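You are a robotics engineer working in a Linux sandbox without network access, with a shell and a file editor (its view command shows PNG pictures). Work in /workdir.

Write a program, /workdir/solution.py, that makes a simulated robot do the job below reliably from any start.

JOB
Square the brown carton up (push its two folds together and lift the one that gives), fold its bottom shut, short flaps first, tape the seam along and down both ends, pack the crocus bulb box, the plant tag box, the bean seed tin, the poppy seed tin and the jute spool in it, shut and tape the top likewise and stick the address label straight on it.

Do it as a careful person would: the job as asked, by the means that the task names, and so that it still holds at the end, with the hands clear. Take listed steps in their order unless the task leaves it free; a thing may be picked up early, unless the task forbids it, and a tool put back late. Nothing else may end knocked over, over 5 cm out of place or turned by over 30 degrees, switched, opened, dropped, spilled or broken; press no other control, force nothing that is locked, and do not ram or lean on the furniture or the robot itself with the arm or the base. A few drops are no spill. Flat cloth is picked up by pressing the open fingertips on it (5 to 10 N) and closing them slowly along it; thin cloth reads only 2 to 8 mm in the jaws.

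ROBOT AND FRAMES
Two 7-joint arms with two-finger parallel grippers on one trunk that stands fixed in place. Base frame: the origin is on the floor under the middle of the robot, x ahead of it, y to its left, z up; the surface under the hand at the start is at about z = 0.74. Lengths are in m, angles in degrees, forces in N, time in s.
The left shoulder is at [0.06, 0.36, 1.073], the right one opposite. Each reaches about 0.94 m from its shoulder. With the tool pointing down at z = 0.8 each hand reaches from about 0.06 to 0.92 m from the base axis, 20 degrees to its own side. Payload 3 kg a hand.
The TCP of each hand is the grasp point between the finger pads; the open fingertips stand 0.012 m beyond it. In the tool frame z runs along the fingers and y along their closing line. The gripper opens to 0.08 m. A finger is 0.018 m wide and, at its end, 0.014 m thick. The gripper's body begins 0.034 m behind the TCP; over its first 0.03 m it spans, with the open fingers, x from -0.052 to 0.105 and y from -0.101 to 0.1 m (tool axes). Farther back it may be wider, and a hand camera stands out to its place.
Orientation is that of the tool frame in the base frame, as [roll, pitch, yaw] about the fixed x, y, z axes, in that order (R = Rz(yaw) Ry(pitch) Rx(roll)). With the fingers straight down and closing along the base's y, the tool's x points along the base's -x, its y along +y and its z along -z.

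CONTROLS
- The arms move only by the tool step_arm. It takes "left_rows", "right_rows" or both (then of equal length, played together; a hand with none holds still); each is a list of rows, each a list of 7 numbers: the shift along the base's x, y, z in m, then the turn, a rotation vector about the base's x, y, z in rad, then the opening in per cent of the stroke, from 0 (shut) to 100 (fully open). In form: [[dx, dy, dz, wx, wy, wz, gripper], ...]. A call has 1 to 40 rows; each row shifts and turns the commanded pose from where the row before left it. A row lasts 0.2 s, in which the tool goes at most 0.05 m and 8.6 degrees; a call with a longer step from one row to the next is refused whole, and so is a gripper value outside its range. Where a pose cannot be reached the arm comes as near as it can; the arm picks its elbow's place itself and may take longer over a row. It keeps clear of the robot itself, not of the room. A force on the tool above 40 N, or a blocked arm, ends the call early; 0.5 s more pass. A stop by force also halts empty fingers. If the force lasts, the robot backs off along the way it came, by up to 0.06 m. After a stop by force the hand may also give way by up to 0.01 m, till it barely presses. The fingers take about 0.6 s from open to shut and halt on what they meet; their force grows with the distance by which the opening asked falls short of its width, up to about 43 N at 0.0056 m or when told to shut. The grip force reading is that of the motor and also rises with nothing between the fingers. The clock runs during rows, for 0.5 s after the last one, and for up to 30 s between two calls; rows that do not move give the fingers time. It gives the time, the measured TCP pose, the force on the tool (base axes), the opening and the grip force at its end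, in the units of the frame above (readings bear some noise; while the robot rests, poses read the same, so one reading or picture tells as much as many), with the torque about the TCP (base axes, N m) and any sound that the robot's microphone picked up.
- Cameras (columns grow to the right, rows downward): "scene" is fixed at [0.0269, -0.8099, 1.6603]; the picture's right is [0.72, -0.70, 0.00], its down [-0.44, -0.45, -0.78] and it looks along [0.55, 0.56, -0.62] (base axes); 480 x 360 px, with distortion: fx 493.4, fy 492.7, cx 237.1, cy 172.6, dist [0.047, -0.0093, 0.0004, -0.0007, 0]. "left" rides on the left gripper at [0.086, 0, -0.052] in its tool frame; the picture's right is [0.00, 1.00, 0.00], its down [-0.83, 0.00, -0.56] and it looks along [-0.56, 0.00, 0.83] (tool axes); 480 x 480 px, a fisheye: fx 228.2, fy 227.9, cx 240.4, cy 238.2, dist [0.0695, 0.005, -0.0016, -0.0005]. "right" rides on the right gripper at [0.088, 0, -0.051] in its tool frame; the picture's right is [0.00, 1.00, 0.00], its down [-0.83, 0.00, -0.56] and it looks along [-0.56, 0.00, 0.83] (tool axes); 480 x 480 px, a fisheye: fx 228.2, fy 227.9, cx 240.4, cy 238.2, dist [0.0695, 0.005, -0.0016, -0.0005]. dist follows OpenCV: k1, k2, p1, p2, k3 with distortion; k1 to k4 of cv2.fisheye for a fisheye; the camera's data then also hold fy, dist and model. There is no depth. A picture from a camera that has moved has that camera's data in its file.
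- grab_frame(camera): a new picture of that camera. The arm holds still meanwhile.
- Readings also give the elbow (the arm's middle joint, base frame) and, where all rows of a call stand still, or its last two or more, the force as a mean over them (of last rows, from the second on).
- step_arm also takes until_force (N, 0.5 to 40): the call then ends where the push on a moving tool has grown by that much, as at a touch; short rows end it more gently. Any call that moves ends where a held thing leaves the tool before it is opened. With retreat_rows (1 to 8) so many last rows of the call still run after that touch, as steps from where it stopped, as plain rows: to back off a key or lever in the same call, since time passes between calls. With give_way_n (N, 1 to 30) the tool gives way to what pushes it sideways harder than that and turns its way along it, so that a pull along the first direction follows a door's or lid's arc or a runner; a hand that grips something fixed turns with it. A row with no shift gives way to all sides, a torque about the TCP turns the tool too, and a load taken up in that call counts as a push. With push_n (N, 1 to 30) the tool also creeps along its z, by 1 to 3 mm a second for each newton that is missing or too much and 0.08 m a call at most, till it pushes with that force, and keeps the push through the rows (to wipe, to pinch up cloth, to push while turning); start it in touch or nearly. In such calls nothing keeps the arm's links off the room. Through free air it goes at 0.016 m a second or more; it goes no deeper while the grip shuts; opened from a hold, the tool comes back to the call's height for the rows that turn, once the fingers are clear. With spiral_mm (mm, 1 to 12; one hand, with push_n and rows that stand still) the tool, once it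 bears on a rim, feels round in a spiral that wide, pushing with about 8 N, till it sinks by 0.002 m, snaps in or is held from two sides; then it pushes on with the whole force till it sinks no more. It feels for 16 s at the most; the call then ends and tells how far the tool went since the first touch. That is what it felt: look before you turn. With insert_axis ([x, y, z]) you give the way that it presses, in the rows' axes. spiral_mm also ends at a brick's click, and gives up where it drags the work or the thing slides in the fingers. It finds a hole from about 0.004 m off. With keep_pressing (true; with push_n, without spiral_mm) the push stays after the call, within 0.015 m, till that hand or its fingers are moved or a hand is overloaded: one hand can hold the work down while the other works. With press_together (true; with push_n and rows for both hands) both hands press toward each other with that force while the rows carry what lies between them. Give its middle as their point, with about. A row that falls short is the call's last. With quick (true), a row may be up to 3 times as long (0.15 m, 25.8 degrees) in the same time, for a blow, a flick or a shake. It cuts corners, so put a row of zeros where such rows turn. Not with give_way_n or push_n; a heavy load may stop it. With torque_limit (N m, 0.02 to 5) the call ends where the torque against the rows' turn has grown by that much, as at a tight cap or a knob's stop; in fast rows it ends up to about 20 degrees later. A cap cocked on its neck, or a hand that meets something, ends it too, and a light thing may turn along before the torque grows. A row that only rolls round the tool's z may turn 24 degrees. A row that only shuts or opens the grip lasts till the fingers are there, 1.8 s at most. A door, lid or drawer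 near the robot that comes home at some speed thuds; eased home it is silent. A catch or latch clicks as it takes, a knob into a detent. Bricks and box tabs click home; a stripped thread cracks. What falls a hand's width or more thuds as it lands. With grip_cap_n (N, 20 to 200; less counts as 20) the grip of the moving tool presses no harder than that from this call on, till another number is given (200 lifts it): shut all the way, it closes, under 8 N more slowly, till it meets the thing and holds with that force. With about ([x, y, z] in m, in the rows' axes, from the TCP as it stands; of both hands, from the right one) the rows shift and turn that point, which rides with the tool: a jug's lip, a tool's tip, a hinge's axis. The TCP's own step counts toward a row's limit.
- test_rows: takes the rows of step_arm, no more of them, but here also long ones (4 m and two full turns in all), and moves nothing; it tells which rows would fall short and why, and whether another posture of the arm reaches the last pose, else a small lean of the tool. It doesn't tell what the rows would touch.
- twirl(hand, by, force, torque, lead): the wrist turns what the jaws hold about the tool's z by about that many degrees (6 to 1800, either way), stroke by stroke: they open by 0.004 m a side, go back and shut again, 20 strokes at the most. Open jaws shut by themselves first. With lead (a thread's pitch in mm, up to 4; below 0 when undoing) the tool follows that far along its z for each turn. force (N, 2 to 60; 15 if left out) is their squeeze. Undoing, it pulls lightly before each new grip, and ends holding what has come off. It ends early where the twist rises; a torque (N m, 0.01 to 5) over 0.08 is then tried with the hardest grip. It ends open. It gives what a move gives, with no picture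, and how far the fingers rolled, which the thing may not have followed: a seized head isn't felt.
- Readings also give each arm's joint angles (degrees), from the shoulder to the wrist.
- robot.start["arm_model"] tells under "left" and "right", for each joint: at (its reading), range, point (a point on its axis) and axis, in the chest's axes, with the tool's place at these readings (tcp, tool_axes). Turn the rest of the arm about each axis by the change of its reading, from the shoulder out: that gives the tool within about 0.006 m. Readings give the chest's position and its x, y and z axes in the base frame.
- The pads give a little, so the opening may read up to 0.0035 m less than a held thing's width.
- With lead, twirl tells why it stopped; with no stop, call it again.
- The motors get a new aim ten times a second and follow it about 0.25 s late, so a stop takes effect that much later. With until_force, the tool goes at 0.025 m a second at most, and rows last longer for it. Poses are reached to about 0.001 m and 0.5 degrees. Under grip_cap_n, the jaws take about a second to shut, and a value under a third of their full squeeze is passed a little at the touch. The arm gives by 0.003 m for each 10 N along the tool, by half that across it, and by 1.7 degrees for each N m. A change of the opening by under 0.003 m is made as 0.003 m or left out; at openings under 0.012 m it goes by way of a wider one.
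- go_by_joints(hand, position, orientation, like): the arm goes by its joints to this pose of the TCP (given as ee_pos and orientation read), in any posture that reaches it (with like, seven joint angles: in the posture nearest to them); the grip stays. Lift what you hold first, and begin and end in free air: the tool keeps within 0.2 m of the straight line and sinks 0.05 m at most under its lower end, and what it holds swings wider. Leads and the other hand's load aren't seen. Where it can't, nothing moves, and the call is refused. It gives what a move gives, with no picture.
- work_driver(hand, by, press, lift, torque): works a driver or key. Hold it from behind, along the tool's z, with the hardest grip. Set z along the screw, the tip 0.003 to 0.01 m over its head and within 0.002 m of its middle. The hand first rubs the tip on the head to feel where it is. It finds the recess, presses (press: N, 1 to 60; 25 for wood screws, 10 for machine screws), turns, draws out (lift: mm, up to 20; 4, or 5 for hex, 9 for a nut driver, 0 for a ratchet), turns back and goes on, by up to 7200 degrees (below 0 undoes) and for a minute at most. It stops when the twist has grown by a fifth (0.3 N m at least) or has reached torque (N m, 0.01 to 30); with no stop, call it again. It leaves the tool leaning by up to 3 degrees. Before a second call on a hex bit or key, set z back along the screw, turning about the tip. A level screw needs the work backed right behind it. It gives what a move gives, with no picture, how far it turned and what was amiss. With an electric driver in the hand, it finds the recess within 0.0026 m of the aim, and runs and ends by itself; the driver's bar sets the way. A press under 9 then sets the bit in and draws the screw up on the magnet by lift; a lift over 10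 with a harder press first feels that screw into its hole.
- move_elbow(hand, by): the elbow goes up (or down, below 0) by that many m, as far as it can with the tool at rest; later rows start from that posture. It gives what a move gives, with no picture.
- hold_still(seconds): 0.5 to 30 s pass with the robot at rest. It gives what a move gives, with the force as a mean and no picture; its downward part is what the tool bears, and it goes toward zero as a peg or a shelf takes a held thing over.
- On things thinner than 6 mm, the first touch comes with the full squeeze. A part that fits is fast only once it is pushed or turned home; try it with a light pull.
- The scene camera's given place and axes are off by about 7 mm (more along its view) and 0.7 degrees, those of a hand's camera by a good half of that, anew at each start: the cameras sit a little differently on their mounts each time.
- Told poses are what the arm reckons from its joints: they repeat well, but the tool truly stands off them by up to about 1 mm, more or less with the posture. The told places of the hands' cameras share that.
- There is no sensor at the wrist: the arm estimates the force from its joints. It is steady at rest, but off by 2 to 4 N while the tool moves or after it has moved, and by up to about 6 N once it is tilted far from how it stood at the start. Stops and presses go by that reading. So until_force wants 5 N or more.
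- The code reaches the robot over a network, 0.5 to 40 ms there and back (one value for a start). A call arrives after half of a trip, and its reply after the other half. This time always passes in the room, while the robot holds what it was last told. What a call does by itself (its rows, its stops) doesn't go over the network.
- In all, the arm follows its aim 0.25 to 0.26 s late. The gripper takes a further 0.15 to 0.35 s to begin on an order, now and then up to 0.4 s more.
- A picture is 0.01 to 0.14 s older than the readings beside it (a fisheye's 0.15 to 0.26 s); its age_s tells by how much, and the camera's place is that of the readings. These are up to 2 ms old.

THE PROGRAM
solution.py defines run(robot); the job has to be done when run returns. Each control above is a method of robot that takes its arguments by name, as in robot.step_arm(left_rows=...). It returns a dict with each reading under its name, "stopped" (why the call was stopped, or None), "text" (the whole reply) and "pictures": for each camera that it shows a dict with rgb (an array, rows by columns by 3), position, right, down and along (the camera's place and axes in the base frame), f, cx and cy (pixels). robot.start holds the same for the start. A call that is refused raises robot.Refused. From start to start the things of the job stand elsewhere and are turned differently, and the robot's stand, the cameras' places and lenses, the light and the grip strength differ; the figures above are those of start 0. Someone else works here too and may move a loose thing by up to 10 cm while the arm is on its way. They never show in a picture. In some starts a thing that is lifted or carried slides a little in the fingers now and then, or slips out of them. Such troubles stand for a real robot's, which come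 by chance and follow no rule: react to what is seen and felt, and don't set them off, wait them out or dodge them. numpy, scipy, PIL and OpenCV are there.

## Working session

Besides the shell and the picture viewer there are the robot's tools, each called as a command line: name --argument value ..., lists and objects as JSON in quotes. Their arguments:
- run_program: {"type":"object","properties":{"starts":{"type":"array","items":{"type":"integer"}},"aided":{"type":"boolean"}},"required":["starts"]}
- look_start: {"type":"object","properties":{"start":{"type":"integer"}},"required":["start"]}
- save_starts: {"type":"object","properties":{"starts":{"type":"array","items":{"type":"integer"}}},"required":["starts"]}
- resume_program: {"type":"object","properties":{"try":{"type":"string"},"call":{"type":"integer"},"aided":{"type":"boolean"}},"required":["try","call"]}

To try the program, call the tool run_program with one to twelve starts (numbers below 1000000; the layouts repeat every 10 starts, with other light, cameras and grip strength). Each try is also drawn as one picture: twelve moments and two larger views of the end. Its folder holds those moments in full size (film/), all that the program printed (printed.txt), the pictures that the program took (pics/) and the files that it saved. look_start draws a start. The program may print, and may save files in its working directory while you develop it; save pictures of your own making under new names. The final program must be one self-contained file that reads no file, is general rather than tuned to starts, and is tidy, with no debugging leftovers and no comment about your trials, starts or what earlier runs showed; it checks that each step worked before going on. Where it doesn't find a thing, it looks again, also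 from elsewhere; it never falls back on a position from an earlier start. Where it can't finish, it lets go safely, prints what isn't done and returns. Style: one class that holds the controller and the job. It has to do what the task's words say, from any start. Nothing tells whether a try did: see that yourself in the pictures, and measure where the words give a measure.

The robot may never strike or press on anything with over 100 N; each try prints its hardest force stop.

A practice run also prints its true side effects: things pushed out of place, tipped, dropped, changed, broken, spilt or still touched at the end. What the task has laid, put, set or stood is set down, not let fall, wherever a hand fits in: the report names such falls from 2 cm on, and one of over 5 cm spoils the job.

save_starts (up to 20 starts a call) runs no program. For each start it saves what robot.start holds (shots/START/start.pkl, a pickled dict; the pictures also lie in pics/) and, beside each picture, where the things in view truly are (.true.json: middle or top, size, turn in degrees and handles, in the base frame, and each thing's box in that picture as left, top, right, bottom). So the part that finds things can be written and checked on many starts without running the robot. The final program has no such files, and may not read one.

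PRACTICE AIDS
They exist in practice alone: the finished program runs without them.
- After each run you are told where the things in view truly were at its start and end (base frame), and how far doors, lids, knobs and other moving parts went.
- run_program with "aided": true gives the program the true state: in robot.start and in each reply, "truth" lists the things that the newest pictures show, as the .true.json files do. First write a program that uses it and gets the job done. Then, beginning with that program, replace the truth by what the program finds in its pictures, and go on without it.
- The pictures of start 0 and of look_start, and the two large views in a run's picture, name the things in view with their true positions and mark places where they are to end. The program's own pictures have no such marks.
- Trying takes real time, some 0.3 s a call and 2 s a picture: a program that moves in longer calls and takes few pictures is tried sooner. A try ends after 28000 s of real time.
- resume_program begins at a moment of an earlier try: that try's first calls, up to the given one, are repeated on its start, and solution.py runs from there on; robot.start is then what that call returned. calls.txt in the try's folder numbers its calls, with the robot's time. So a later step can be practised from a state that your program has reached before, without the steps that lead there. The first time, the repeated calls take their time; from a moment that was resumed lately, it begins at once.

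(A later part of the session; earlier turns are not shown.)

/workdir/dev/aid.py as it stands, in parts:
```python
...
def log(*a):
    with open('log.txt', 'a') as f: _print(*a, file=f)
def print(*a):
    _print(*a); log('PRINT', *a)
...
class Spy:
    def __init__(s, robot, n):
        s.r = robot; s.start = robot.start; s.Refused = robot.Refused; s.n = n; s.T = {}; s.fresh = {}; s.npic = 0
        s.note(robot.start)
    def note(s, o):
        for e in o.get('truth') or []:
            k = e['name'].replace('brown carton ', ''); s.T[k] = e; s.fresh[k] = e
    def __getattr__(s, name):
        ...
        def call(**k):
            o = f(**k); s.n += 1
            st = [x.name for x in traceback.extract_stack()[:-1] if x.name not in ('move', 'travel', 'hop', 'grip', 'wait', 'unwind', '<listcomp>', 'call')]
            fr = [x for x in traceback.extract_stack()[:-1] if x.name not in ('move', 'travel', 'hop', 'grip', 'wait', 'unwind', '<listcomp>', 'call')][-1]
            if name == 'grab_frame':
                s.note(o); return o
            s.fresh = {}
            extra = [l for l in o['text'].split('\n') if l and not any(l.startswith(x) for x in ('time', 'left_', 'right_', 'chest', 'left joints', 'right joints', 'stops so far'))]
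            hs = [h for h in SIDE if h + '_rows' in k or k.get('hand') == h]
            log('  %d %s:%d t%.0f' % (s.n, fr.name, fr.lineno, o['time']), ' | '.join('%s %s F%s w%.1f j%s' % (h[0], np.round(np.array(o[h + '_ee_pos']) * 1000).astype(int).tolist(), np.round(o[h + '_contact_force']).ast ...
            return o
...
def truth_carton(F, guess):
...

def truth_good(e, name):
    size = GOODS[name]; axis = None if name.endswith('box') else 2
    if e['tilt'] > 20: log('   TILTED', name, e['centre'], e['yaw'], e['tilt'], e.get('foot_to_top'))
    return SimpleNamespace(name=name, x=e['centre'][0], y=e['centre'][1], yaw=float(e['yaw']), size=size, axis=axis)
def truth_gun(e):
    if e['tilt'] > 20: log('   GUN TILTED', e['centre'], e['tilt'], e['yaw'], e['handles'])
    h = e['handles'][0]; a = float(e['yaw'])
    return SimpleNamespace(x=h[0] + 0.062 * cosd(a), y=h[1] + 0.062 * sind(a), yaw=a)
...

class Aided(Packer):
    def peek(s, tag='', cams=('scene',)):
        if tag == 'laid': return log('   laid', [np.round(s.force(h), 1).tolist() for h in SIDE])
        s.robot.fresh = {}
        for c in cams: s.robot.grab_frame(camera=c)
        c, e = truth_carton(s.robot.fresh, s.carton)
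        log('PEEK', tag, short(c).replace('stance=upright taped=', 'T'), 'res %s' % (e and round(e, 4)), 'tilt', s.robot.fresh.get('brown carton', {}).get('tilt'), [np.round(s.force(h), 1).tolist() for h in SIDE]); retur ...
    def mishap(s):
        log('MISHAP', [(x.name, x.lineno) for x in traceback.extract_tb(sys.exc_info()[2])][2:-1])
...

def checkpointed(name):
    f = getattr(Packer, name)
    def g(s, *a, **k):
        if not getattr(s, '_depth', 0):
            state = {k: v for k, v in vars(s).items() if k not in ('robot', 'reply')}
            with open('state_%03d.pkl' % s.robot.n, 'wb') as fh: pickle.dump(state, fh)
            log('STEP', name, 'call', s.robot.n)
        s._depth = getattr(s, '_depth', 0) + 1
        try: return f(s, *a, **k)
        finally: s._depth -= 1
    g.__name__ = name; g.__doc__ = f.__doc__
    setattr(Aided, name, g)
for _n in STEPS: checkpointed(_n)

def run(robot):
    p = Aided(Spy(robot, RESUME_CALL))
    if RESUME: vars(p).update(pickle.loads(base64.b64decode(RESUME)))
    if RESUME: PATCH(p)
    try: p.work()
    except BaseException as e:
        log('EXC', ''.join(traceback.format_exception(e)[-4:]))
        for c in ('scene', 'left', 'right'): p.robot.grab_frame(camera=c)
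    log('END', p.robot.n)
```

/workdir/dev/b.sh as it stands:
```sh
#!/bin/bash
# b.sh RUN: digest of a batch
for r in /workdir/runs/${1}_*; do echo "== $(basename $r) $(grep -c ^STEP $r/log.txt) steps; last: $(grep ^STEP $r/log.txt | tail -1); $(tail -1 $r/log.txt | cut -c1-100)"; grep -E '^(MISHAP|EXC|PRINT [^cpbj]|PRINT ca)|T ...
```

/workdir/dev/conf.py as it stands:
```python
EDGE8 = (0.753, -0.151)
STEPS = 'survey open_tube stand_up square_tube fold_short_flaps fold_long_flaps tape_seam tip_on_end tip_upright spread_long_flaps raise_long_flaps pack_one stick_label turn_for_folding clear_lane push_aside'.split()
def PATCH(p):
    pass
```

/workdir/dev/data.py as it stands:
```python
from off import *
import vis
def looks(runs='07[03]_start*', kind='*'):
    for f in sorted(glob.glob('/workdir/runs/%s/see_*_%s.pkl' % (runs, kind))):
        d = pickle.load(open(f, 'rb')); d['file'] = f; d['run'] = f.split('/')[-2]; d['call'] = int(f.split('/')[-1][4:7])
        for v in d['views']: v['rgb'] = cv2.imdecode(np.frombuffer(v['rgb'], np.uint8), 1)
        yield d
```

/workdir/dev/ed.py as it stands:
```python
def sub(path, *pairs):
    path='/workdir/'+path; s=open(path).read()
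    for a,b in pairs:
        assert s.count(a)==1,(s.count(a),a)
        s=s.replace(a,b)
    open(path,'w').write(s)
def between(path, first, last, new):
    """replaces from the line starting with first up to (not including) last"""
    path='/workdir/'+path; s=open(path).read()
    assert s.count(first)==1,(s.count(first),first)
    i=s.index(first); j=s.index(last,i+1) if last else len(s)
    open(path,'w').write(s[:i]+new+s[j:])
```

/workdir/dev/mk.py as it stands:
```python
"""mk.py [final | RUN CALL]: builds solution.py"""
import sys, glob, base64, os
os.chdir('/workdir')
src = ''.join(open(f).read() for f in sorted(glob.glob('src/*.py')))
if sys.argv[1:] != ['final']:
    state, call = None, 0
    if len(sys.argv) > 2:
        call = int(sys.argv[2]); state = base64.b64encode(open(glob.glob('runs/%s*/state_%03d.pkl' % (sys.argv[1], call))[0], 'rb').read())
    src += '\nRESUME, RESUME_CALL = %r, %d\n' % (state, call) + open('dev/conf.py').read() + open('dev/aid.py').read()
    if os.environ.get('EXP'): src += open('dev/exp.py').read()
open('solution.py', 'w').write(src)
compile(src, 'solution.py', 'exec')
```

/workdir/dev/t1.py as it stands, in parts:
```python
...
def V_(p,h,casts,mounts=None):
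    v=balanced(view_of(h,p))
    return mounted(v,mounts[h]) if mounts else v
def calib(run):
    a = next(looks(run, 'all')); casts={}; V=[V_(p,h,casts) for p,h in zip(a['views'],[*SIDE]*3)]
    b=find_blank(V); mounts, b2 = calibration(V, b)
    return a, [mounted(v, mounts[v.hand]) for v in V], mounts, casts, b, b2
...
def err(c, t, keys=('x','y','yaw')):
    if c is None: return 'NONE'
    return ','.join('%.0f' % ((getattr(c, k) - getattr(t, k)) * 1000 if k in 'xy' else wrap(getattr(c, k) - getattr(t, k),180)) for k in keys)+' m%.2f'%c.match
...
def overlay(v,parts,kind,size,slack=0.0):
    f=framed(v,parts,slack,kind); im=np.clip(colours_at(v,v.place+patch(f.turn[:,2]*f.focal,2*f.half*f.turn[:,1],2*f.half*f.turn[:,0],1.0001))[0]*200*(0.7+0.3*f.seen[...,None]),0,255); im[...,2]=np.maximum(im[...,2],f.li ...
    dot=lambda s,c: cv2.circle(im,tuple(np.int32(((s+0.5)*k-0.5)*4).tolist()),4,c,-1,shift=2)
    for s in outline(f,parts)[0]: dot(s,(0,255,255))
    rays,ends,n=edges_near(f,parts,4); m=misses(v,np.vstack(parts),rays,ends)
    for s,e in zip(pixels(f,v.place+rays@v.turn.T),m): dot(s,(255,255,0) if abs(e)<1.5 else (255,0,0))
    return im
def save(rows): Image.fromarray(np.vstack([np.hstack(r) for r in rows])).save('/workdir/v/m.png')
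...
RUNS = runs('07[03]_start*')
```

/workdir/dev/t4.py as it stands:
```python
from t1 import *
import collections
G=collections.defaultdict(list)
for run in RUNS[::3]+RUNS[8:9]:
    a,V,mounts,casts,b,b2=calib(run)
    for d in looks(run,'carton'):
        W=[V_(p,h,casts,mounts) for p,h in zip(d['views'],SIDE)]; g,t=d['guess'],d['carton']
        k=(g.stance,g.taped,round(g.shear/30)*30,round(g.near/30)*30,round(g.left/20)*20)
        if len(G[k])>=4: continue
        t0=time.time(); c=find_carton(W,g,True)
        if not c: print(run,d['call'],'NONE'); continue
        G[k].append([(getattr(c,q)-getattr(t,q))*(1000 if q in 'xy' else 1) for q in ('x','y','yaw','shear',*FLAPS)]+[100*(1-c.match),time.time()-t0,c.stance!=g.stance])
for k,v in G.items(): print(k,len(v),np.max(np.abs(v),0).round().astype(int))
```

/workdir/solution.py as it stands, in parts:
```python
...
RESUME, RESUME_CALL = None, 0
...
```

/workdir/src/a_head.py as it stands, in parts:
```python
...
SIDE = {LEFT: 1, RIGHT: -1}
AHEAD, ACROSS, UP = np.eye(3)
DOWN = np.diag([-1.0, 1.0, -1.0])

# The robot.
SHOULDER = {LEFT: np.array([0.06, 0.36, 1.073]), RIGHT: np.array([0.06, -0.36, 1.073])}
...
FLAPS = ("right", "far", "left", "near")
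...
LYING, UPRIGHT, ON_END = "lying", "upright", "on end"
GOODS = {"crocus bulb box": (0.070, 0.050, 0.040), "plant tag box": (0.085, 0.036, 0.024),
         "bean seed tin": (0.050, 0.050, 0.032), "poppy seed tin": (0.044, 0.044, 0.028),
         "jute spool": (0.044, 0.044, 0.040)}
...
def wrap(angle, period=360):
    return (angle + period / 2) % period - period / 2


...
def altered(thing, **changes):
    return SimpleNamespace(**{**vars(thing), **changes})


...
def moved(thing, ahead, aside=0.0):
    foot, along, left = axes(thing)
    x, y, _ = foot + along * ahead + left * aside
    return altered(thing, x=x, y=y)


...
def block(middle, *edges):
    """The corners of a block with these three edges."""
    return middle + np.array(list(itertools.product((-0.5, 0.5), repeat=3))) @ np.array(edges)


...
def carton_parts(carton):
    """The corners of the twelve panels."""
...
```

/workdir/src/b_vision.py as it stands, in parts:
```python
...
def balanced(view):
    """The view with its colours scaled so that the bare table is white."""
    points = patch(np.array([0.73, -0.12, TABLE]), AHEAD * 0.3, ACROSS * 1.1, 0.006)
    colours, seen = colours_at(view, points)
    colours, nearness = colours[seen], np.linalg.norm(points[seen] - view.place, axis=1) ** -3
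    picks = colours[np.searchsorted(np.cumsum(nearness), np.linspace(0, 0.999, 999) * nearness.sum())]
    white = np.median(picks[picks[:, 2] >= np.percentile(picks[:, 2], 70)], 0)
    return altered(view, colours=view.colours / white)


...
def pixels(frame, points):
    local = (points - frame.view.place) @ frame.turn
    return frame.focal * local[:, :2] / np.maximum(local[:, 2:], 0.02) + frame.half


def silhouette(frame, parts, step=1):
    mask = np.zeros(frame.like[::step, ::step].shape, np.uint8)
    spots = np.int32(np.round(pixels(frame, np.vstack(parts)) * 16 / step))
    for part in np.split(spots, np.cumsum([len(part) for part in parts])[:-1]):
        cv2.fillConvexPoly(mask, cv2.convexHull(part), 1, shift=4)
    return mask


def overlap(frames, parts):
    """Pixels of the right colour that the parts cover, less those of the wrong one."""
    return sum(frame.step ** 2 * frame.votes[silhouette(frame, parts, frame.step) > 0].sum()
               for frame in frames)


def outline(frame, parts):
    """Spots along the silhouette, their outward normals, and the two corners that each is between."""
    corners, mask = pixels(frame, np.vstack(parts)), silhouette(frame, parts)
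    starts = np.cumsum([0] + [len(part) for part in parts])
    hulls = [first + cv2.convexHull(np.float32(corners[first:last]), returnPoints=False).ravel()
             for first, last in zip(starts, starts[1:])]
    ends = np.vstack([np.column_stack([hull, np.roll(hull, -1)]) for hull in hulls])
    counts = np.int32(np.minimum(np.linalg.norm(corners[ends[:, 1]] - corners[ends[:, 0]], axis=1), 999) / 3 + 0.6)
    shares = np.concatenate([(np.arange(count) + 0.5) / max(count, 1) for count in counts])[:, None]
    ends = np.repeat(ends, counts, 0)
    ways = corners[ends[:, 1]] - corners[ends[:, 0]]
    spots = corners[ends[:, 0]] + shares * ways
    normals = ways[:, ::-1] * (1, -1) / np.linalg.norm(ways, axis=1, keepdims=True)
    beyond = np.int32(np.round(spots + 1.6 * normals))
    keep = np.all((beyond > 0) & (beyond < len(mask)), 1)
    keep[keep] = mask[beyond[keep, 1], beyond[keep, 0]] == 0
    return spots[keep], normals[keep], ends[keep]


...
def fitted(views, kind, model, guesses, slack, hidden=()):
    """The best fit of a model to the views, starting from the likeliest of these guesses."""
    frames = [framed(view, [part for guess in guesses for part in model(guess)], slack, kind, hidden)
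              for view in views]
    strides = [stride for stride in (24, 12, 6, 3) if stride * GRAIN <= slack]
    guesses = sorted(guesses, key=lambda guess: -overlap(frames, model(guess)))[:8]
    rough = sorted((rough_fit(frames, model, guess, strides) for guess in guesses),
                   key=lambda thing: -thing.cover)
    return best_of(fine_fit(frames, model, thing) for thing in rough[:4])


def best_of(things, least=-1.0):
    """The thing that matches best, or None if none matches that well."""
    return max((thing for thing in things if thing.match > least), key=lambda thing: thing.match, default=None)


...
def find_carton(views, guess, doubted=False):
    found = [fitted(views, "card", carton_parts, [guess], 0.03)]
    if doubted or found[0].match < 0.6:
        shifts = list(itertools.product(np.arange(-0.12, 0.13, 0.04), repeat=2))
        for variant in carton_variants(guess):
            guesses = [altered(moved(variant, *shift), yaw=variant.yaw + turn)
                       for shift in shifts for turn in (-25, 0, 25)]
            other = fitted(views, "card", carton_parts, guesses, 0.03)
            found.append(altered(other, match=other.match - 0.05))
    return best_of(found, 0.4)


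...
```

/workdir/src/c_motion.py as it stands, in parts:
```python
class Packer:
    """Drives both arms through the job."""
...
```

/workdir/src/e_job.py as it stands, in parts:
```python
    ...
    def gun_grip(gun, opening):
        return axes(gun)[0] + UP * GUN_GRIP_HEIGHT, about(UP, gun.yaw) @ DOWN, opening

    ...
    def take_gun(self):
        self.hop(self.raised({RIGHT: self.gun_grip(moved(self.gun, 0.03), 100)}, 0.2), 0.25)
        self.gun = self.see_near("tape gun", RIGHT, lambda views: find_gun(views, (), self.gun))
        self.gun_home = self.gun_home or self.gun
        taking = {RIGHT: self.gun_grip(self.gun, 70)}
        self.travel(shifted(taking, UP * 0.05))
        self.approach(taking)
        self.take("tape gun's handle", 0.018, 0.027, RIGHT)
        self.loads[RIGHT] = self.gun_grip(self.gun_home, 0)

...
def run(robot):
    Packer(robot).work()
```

```bash
kill -- -$(cat /tmp/bash_jobs.1000/761dd056f888/pid); cd /workdir/dev; cat > t5.py <<'E'
from t1 import *
import cProfile,pstats
a,V,mounts,casts,b,b2=calib(RUNS[8]); d=list(looks(RUNS[8],'carton'))[4]
W=[V_(p,h,casts,mounts) for p,h in zip(d['views'],SIDE)]
cProfile.run("c=find_carton(W,d['guess'],True)",'/tmp/p'); pstats.Stats('/tmp/p').sort_stats('cumtime').print_stats(14)
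E
timeout 200 python3 -W ignore t5.py | grep -E "string|seconds" | cut -c1-110
```

```text
         14299039 function calls (14188823 primitive calls) in 15.773 seconds
        1    0.000    0.000   15.773   15.773 <string>:1(<module>)
        1    0.008    0.008   15.773   15.773 <string>:564(find_carton)
       10    0.010    0.001   15.698    1.570 <string>:514(fitted)
    18982    1.773    0.000    8.589    0.000 <string>:210(carton_parts)
       83    0.000    0.000    6.875    0.083 <string>:520(<genexpr>)
       73    0.014    0.000    6.875    0.094 <string>:475(rough_fit)
     8973    0.026    0.000    6.337    0.001 <string>:479(merit)
       11    0.000    0.000    5.198    0.473 <string>:525(best_of)
       58    0.000    0.000    5.198    0.090 <string>:527(<genexpr>)
       47    0.000    0.000    5.198    0.111 <string>:522(<genexpr>)
       37    0.004    0.000    5.198    0.140 <string>:496(fine_fit)bash: kill: (-10628) - No such process
```

```bash
tail -n +5 /tmp/bash_jobs.1000/761dd056f888/stdout | cut -c1-120
```

```text
070_start1 24 NONE
073_start13 24 NONE
('lying', False, 0, 0, 0) 4 [1 1 0 0 0 0 0 0 8 5 0]
('lying', False, 60, 0, 0) 3 [ 2  2  0  1  0  0  0  0 31  5  0]
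('upright', False, 60, 0, 0) 4 [ 1  0  0  0  1  3  1  1 32 12  0]
('upright', False, 90, 0, -40) 4 [ 2  1  0  1  1  3  2  2 47 12  0]
('upright', False, 90, 90, -40) 4 [ 1  1  1  1  0  5  1  6 45 12  0]
('upright', False, 90, 90, 0) 4 [ 1  1  1  1  1  0  1  0 20 11  0]
('upright', False, 90, 90, 60) 4 [ 2  1  1  1  4  4 12  5 20 13  0]
('upright', False, 90, 90, 80) 4 [ 1  1  1  1  1  5  0  4 22 12  0]
('on end', True, 90, 0, 0) 4 [ 1  3  0  4  1  0  1  1 51  2  0]
('upright', True, 90, 0, 0) 4 [51 12  4  4 21  1 14 17 55 12  0]
('upright', True, 90, 0, -80) 4 [ 2  2  0  1  4  1  3  2 22 12  0]
('upright', True, 90, 0, -60) 4 [ 1  1  0  0  1  1  1  0 12 10  0]
('upright', True, 90, 90, -40) 2 [ 1  3  0  0  1  3  5  3 23 12  0]
('upright', True, 90, 90, 0) 2 [ 1  1  0  0  1  0  1  0 16 11  0]
('upright', True, 90, 90, 60) 2 [ 1  1  0  0  0  3  1  2 11 12  0]
('upright', True, 90, 90, 80) 2 [ 1  1  0  2  0  0  0  0 15 13  0]
('upright', True, 90, 90, 100) 4 [ 1  0  0  1  0  0  0  0 21 14  0]
```

```bash
cd /workdir/dev; cat > t5.py <<'E'
from t1 import *
r=[[],[]]
for run,sel in ((RUNS[3],lambda d:d['call']==24),(RUNS[8],lambda d:d['guess'].left==-34),(RUNS[8],lambda d:d['guess'].stance==ON_END)):
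    a,V,mounts,casts,b,b2=calib(run); d=next(filter(sel,looks(run,'carton')))
    W=[V_(p,h,casts,mounts) for p,h in zip(d['views'],SIDE)]
    c=fitted(W,'card',carton_parts,[d['guess']],0.03); print(err(c,d['carton'],('x','y','yaw','shear')),err(altered(d['guess'],match=0),d['carton'],('x','y','yaw','shear')))
    for i in (0,1): r[i].append(overlay(W[i],carton_parts(d['carton']),'card',340))
save(r)
E
python3 -W ignore t5.py
```

```text
3,49,33,17 m0.05 -0,3,0,-1 m0.00
-2,-0,0,0 m0.56 2,-1,0,-1 m0.00
-1,-0,-1,-0 m0.84 -2,1,0,-0 m0.00
```

View /workdir/v/m.png

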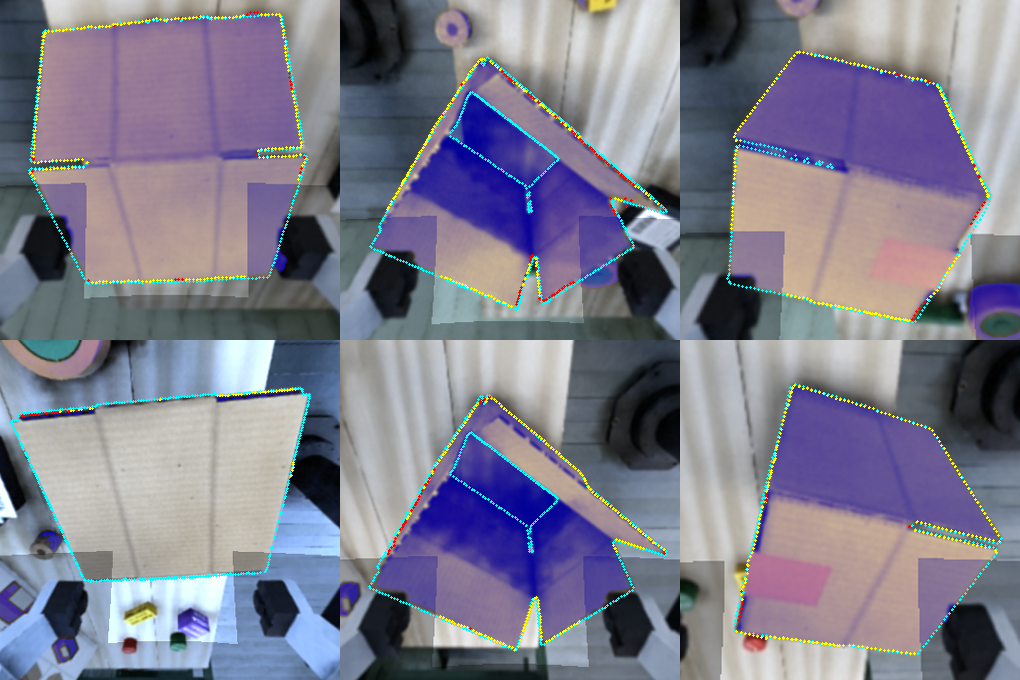

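```bash
cd /workdir/dev; python3 - <<'E'
from ed import *
sub('src/b_vision.py',("""    white = np.median(picks[picks[:, 2] >= np.percentile(picks[:, 2], 70)], 0)
    return altered(view, colours=view.colours / white)
""","""    for share in (94, 50):
        white = np.median(picks[picks[:, 2] >= np.percentile(picks[:, 2], share)], 0)
        picks = picks[np.ptp(np.log((picks + 1) / white), axis=1) < 0.22]
    return altered(view, colours=view.colours / white)
"""),
("pixels(frame, np.vstack(parts)), silhouette(frame, parts)\n","pixels(frame, np.vstack(parts)), binary_fill_holes(silhouette(frame, parts))\n"),
("keep[keep] = mask[beyond[keep, 1], beyond[keep, 0]] == 0","keep[keep] = ~mask[beyond[keep, 1], beyond[keep, 0]]"),
("key=lambda guess: -overlap(frames, model(guess)))[:8]","key=lambda guess: -overlap(frames, model(guess)))[:5]"),("for thing in rough[:4])","for thing in rough[:3])"))
sub('src/a_head.py',("""    return middle + np.array(list(itertools.product((-0.5, 0.5), repeat=3))) @ np.array(edges)""","""    return middle + CUBE @ np.array(edges)"""),
("DOWN = np.diag([-1.0, 1.0, -1.0])\n","DOWN = np.diag([-1.0, 1.0, -1.0])\nCUBE = np.array(list(itertools.product((-0.5, 0.5), repeat=3)))\n"))
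s=open('aid.py').read()
i=s.index('class Aided(Packer):'); j=s.index('def checkpointed')
s=s[:i]+'''def diff(c, t, keys=('x', 'y', 'yaw')):
    if t is None: return 'no truth'
    return 'err ' + ','.join('%.0f' % ((getattr(c, k) - getattr(t, k)) * 1000 if k in 'xy' else wrap(getattr(c, k) - getattr(t, k), 180)) for k in keys)
def brief(c):
    return '(%.3f,%.3f,%.0f)' % (c.x, c.y, c.yaw) + (' %s%s sh%.0f f%s' % (c.stance[:2], 'T' * c.taped, c.shear, [round(getattr(c, k)) for k in FLAPS]) if hasattr(c, 'shear') else '') + ' m%.2f' % getattr(c, 'match', 0)
P = None
def spied(name, report):
    f = globals()[name]
    def g(*a, **k):
        t0 = time.process_time(); r = f(*a, **k)
        try: line = report(r, *a, **k)
        except Exception as e: line = 'report failed %r' % e
        if line: log('SEE', P.robot.n, name[5:] if name.startswith('find') else name, line, '%.0fs' % (time.process_time() - t0))
        return r
    globals()[name] = g
def rep_carton(r, views, guess=None, doubted=False):
    if not r: return 'NONE'
    t, e = truth_carton(P.robot.fresh, r)
    return brief(r) + ' ' + diff(r, t, ('x', 'y', 'yaw', 'shear', *FLAPS)) + (' RES %.3f' % e if e and e > 0.006 else '') + ' DOUBT' * doubted
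def rep_thing(key, conv):
    def rep(r, views, *a, **k):
        n = key or a[0]; e = P.robot.fresh.get(n)
        if not r: return n + ' NONE' + (' truth %s tilt %.0f' % (np.round(e['centre'], 3), e['tilt']) if e else '')
        return '%s %s %s%s' % (n[:6] * (not key), brief(r), diff(r, e and conv(e), ('x', 'y', 'yaw')[:2 + (getattr(r, 'axis', 0) != 2)]), ' TILT %.0f' % e['tilt'] if e and e['tilt'] > 20 else '') + ' FLIPPED' * getattr(r, 'flipped', 0) + ' ODD' * (not key and r.size != GOODS[n])
    return rep
spied('find_carton', rep_carton); spied('find_blank', rep_carton)
spied('calibration', lambda r, *a: rep_carton(r[1], None) + ' %s' % [np.round(m * np.repeat([1000, 57.3], 3), 1).tolist() for m in r[0].values()])
spied('find_good', rep_thing(None, lambda e: SimpleNamespace(x=e['centre'][0], y=e['centre'][1], yaw=e['yaw'])))
spied('find_gun', rep_thing('green tape gun', truth_gun)); spied('find_feeder', rep_thing('address label', truth_label))
for _n in ('find_packed', 'find_table_edge', 'alike', 'tape_shares', 'label_on_carton'): spied(_n, lambda r, *a: str(np.round(r, 3) if r is not None and not hasattr(r, 'spot') else r))

class Aided(Packer):
    def look(s, *hands):
        views = Packer.look(s, *hands); st = traceback.extract_stack()
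        kind = next(x.name for x in st[::-1] if x.name in STEPS + ['see_carton', 'see_tape', 'see_near', 'look_out'])
        for v in views:
            pic = s.robot.pics[v.hand]
            with open('see_%03d_%s_%s.pkl' % (s.robot.n, kind, v.hand), 'wb') as f:
                pickle.dump(dict(hand=v.hand, mount=s.mounts[v.hand], pic={**pic, 'rgb': cv2.imencode('.png', np.ascontiguousarray(pic['rgb']))[1].tobytes()}, fresh=s.robot.fresh, carton=s.carton), f)
        return views
    def recover(s):
        s.robot.grab_frame(camera='scene'); Packer.recover(s)
    def move_good(s, planner, plan):
        log('GOOD', plan.good.name, plan.hand, plan.spot, round(plan.cost)); Packer.move_good(s, planner, plan)

'''+s[j:]
s=s.replace("    f = getattr(Packer, name)\n    def g(s, *a, **k):\n        if not getattr(s, '_depth', 0):","    f = getattr(Aided, name)\n    def g(s, *a, **k):\n        if not getattr(s, '_depth', 0):")
s=s.replace("        try: return f(s, *a, **k)\n","        try: return f(s, *a, **k)\n        except Exception as e:\n            if s._depth == 1: log('MISHAP', str(e)[:90], [(x.name, x.lineno) for x in traceback.extract_tb(e.__traceback__) if x.name not in ('g', 'move', 'travel', 'hop')])\n            raise\n")
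s=s.replace("    p = Aided(Spy(robot, RESUME_CALL))","    global P\n    P = p = Aided(Spy(robot, RESUME_CALL))")
s=s.replace("s.note(o); return o","s.note(o); s.pics.update(o['pictures']); return o").replace("s.npic = 0","s.pics = {}")
s=s.replace("    if e['tilt'] > 20: log('   GUN TILTED', e['centre'], e['tilt'], e['yaw'], e['handles'])\n","")
i=s.index('def truth_good'); j=s.index('def truth_gun'); s=s[:i]+s[j:]
open('aid.py','w').write(s)
open('conf.py','w').write('''STEPS = 'survey open_tube stand_up square_tube fold_short_flaps fold_long_flaps tape_seam tip_on_end tip_upright spread_long_flaps raise_long_flaps pack_one stick_label turn_for_folding clear_lane push_aside check_seam tidy_gun recover'.split()
def PATCH(p):
    pass
''')
open('b.sh','w').write('''#!/bin/bash
# b.sh RUN: digest of a batch
for r in /workdir/runs/${1}_*; do echo "== $(basename $r) $(grep -c ^STEP $r/log.txt) steps; last: $(grep ^STEP $r/log.txt | tail -1); $(tail -1 $r/log.txt | cut -c1-100)"; grep -E '^(MISHAP|EXC|PRINT Not)|NONE|RES |TILT|FLIPPED|ODD|Error|failed' $r/log.txt | cut -c1-${W:-150} | head -${N:-6}; done
''')
E
python3 -W ignore t5.py; sed -i 's/c=find_carton(W,g,True)/c=find_carton(W,g)/' t4.py; timeout 400 python3 -W ignore t4.py | awk '{printf "%s ", $0; if(NR%2==0) print ""}' | tr -s ' '
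```

```text
-1,1,0,-1 m0.87 -0,3,0,-1 m0.00
-2,-0,0,0 m0.87 2,-1,0,-1 m0.00
-0,-0,-0,-0 m0.84 -2,1,0,-0 m0.00
('lying', False, 0, 0, 0) 4 [1 1 0 0 0 0 0 0 9 0 0] ('lying', False, 60, 0, 0) 4 [ 2 2 0 1 0 0 0 0 19 0 0] 
('upright', False, 60, 0, 0) 4 [ 2 0 0 1 1 4 1 2 17 0 0] ('upright', False, 90, 0, -40) 4 [ 2 1 0 1 1 3 2 2 17 0 0] 
('upright', False, 90, 90, -40) 4 [ 1 1 1 1 0 5 1 6 22 0 0] ('upright', False, 90, 90, 0) 4 [ 2 1 1 1 1 0 1 0 19 0 0] 
('upright', False, 90, 90, 60) 4 [ 2 1 1 1 5 4 11 5 21 0 0] ('upright', False, 90, 90, 80) 4 [ 1 1 1 1 1 5 0 4 22 10 0] 
('on end', True, 90, 0, 0) 4 [ 1 3 0 4 1 0 1 1 51 2 0] ('upright', True, 90, 0, 0) 4 [51 12 4 4 26 1 24 17 53 10 0] 
('upright', True, 90, 0, -80) 4 [ 2 2 0 1 4 1 3 2 21 0 0] ('upright', True, 90, 0, -60) 4 [ 1 1 0 0 1 1 1 0 13 0 0] 
('upright', True, 90, 90, -40) 2 [ 1 2 0 0 1 3 4 3 21 0 0] ('upright', True, 90, 90, 0) 2 [ 1 1 0 0 1 0 1 0 17 0 0] 
('upright', True, 90, 90, 60) 2 [ 1 1 0 0 0 3 1 2 10 0 0] ('upright', True, 90, 90, 80) 2 [ 1 1 0 2 0 0 0 0 12 0 0] 
('upright', True, 90, 90, 100) 4 [ 1 0 0 1 0 0 0 0 21 0 0] 
```

```bash
cd /workdir/dev; python3 - <<'E'
from ed import *
sub('src/b_vision.py',("found[0].match < 0.6:","found[0].match < 0.65:"),("return best_of(found, 0.4)","return best_of(found, 0.52)"))
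sub('src/e_job.py',("self.gun_grip(moved(self.gun, 0.03), 100)}, 0.2), 0.25)","self.gun_grip(self.gun, 100)}, 0.2), 0.25)"),
("""        self.gun_home = self.gun_home or self.gun
""","""        self.gun_home = self.gun_home or self.gun
        if self.gun.flipped:
            raise RuntimeError("the tape gun lies the wrong way up")
"""))
E
cd ..; python3 dev/mk.py; python3 -m pyflakes solution.py 2>/dev/null | head
```

```text
(no output)
```

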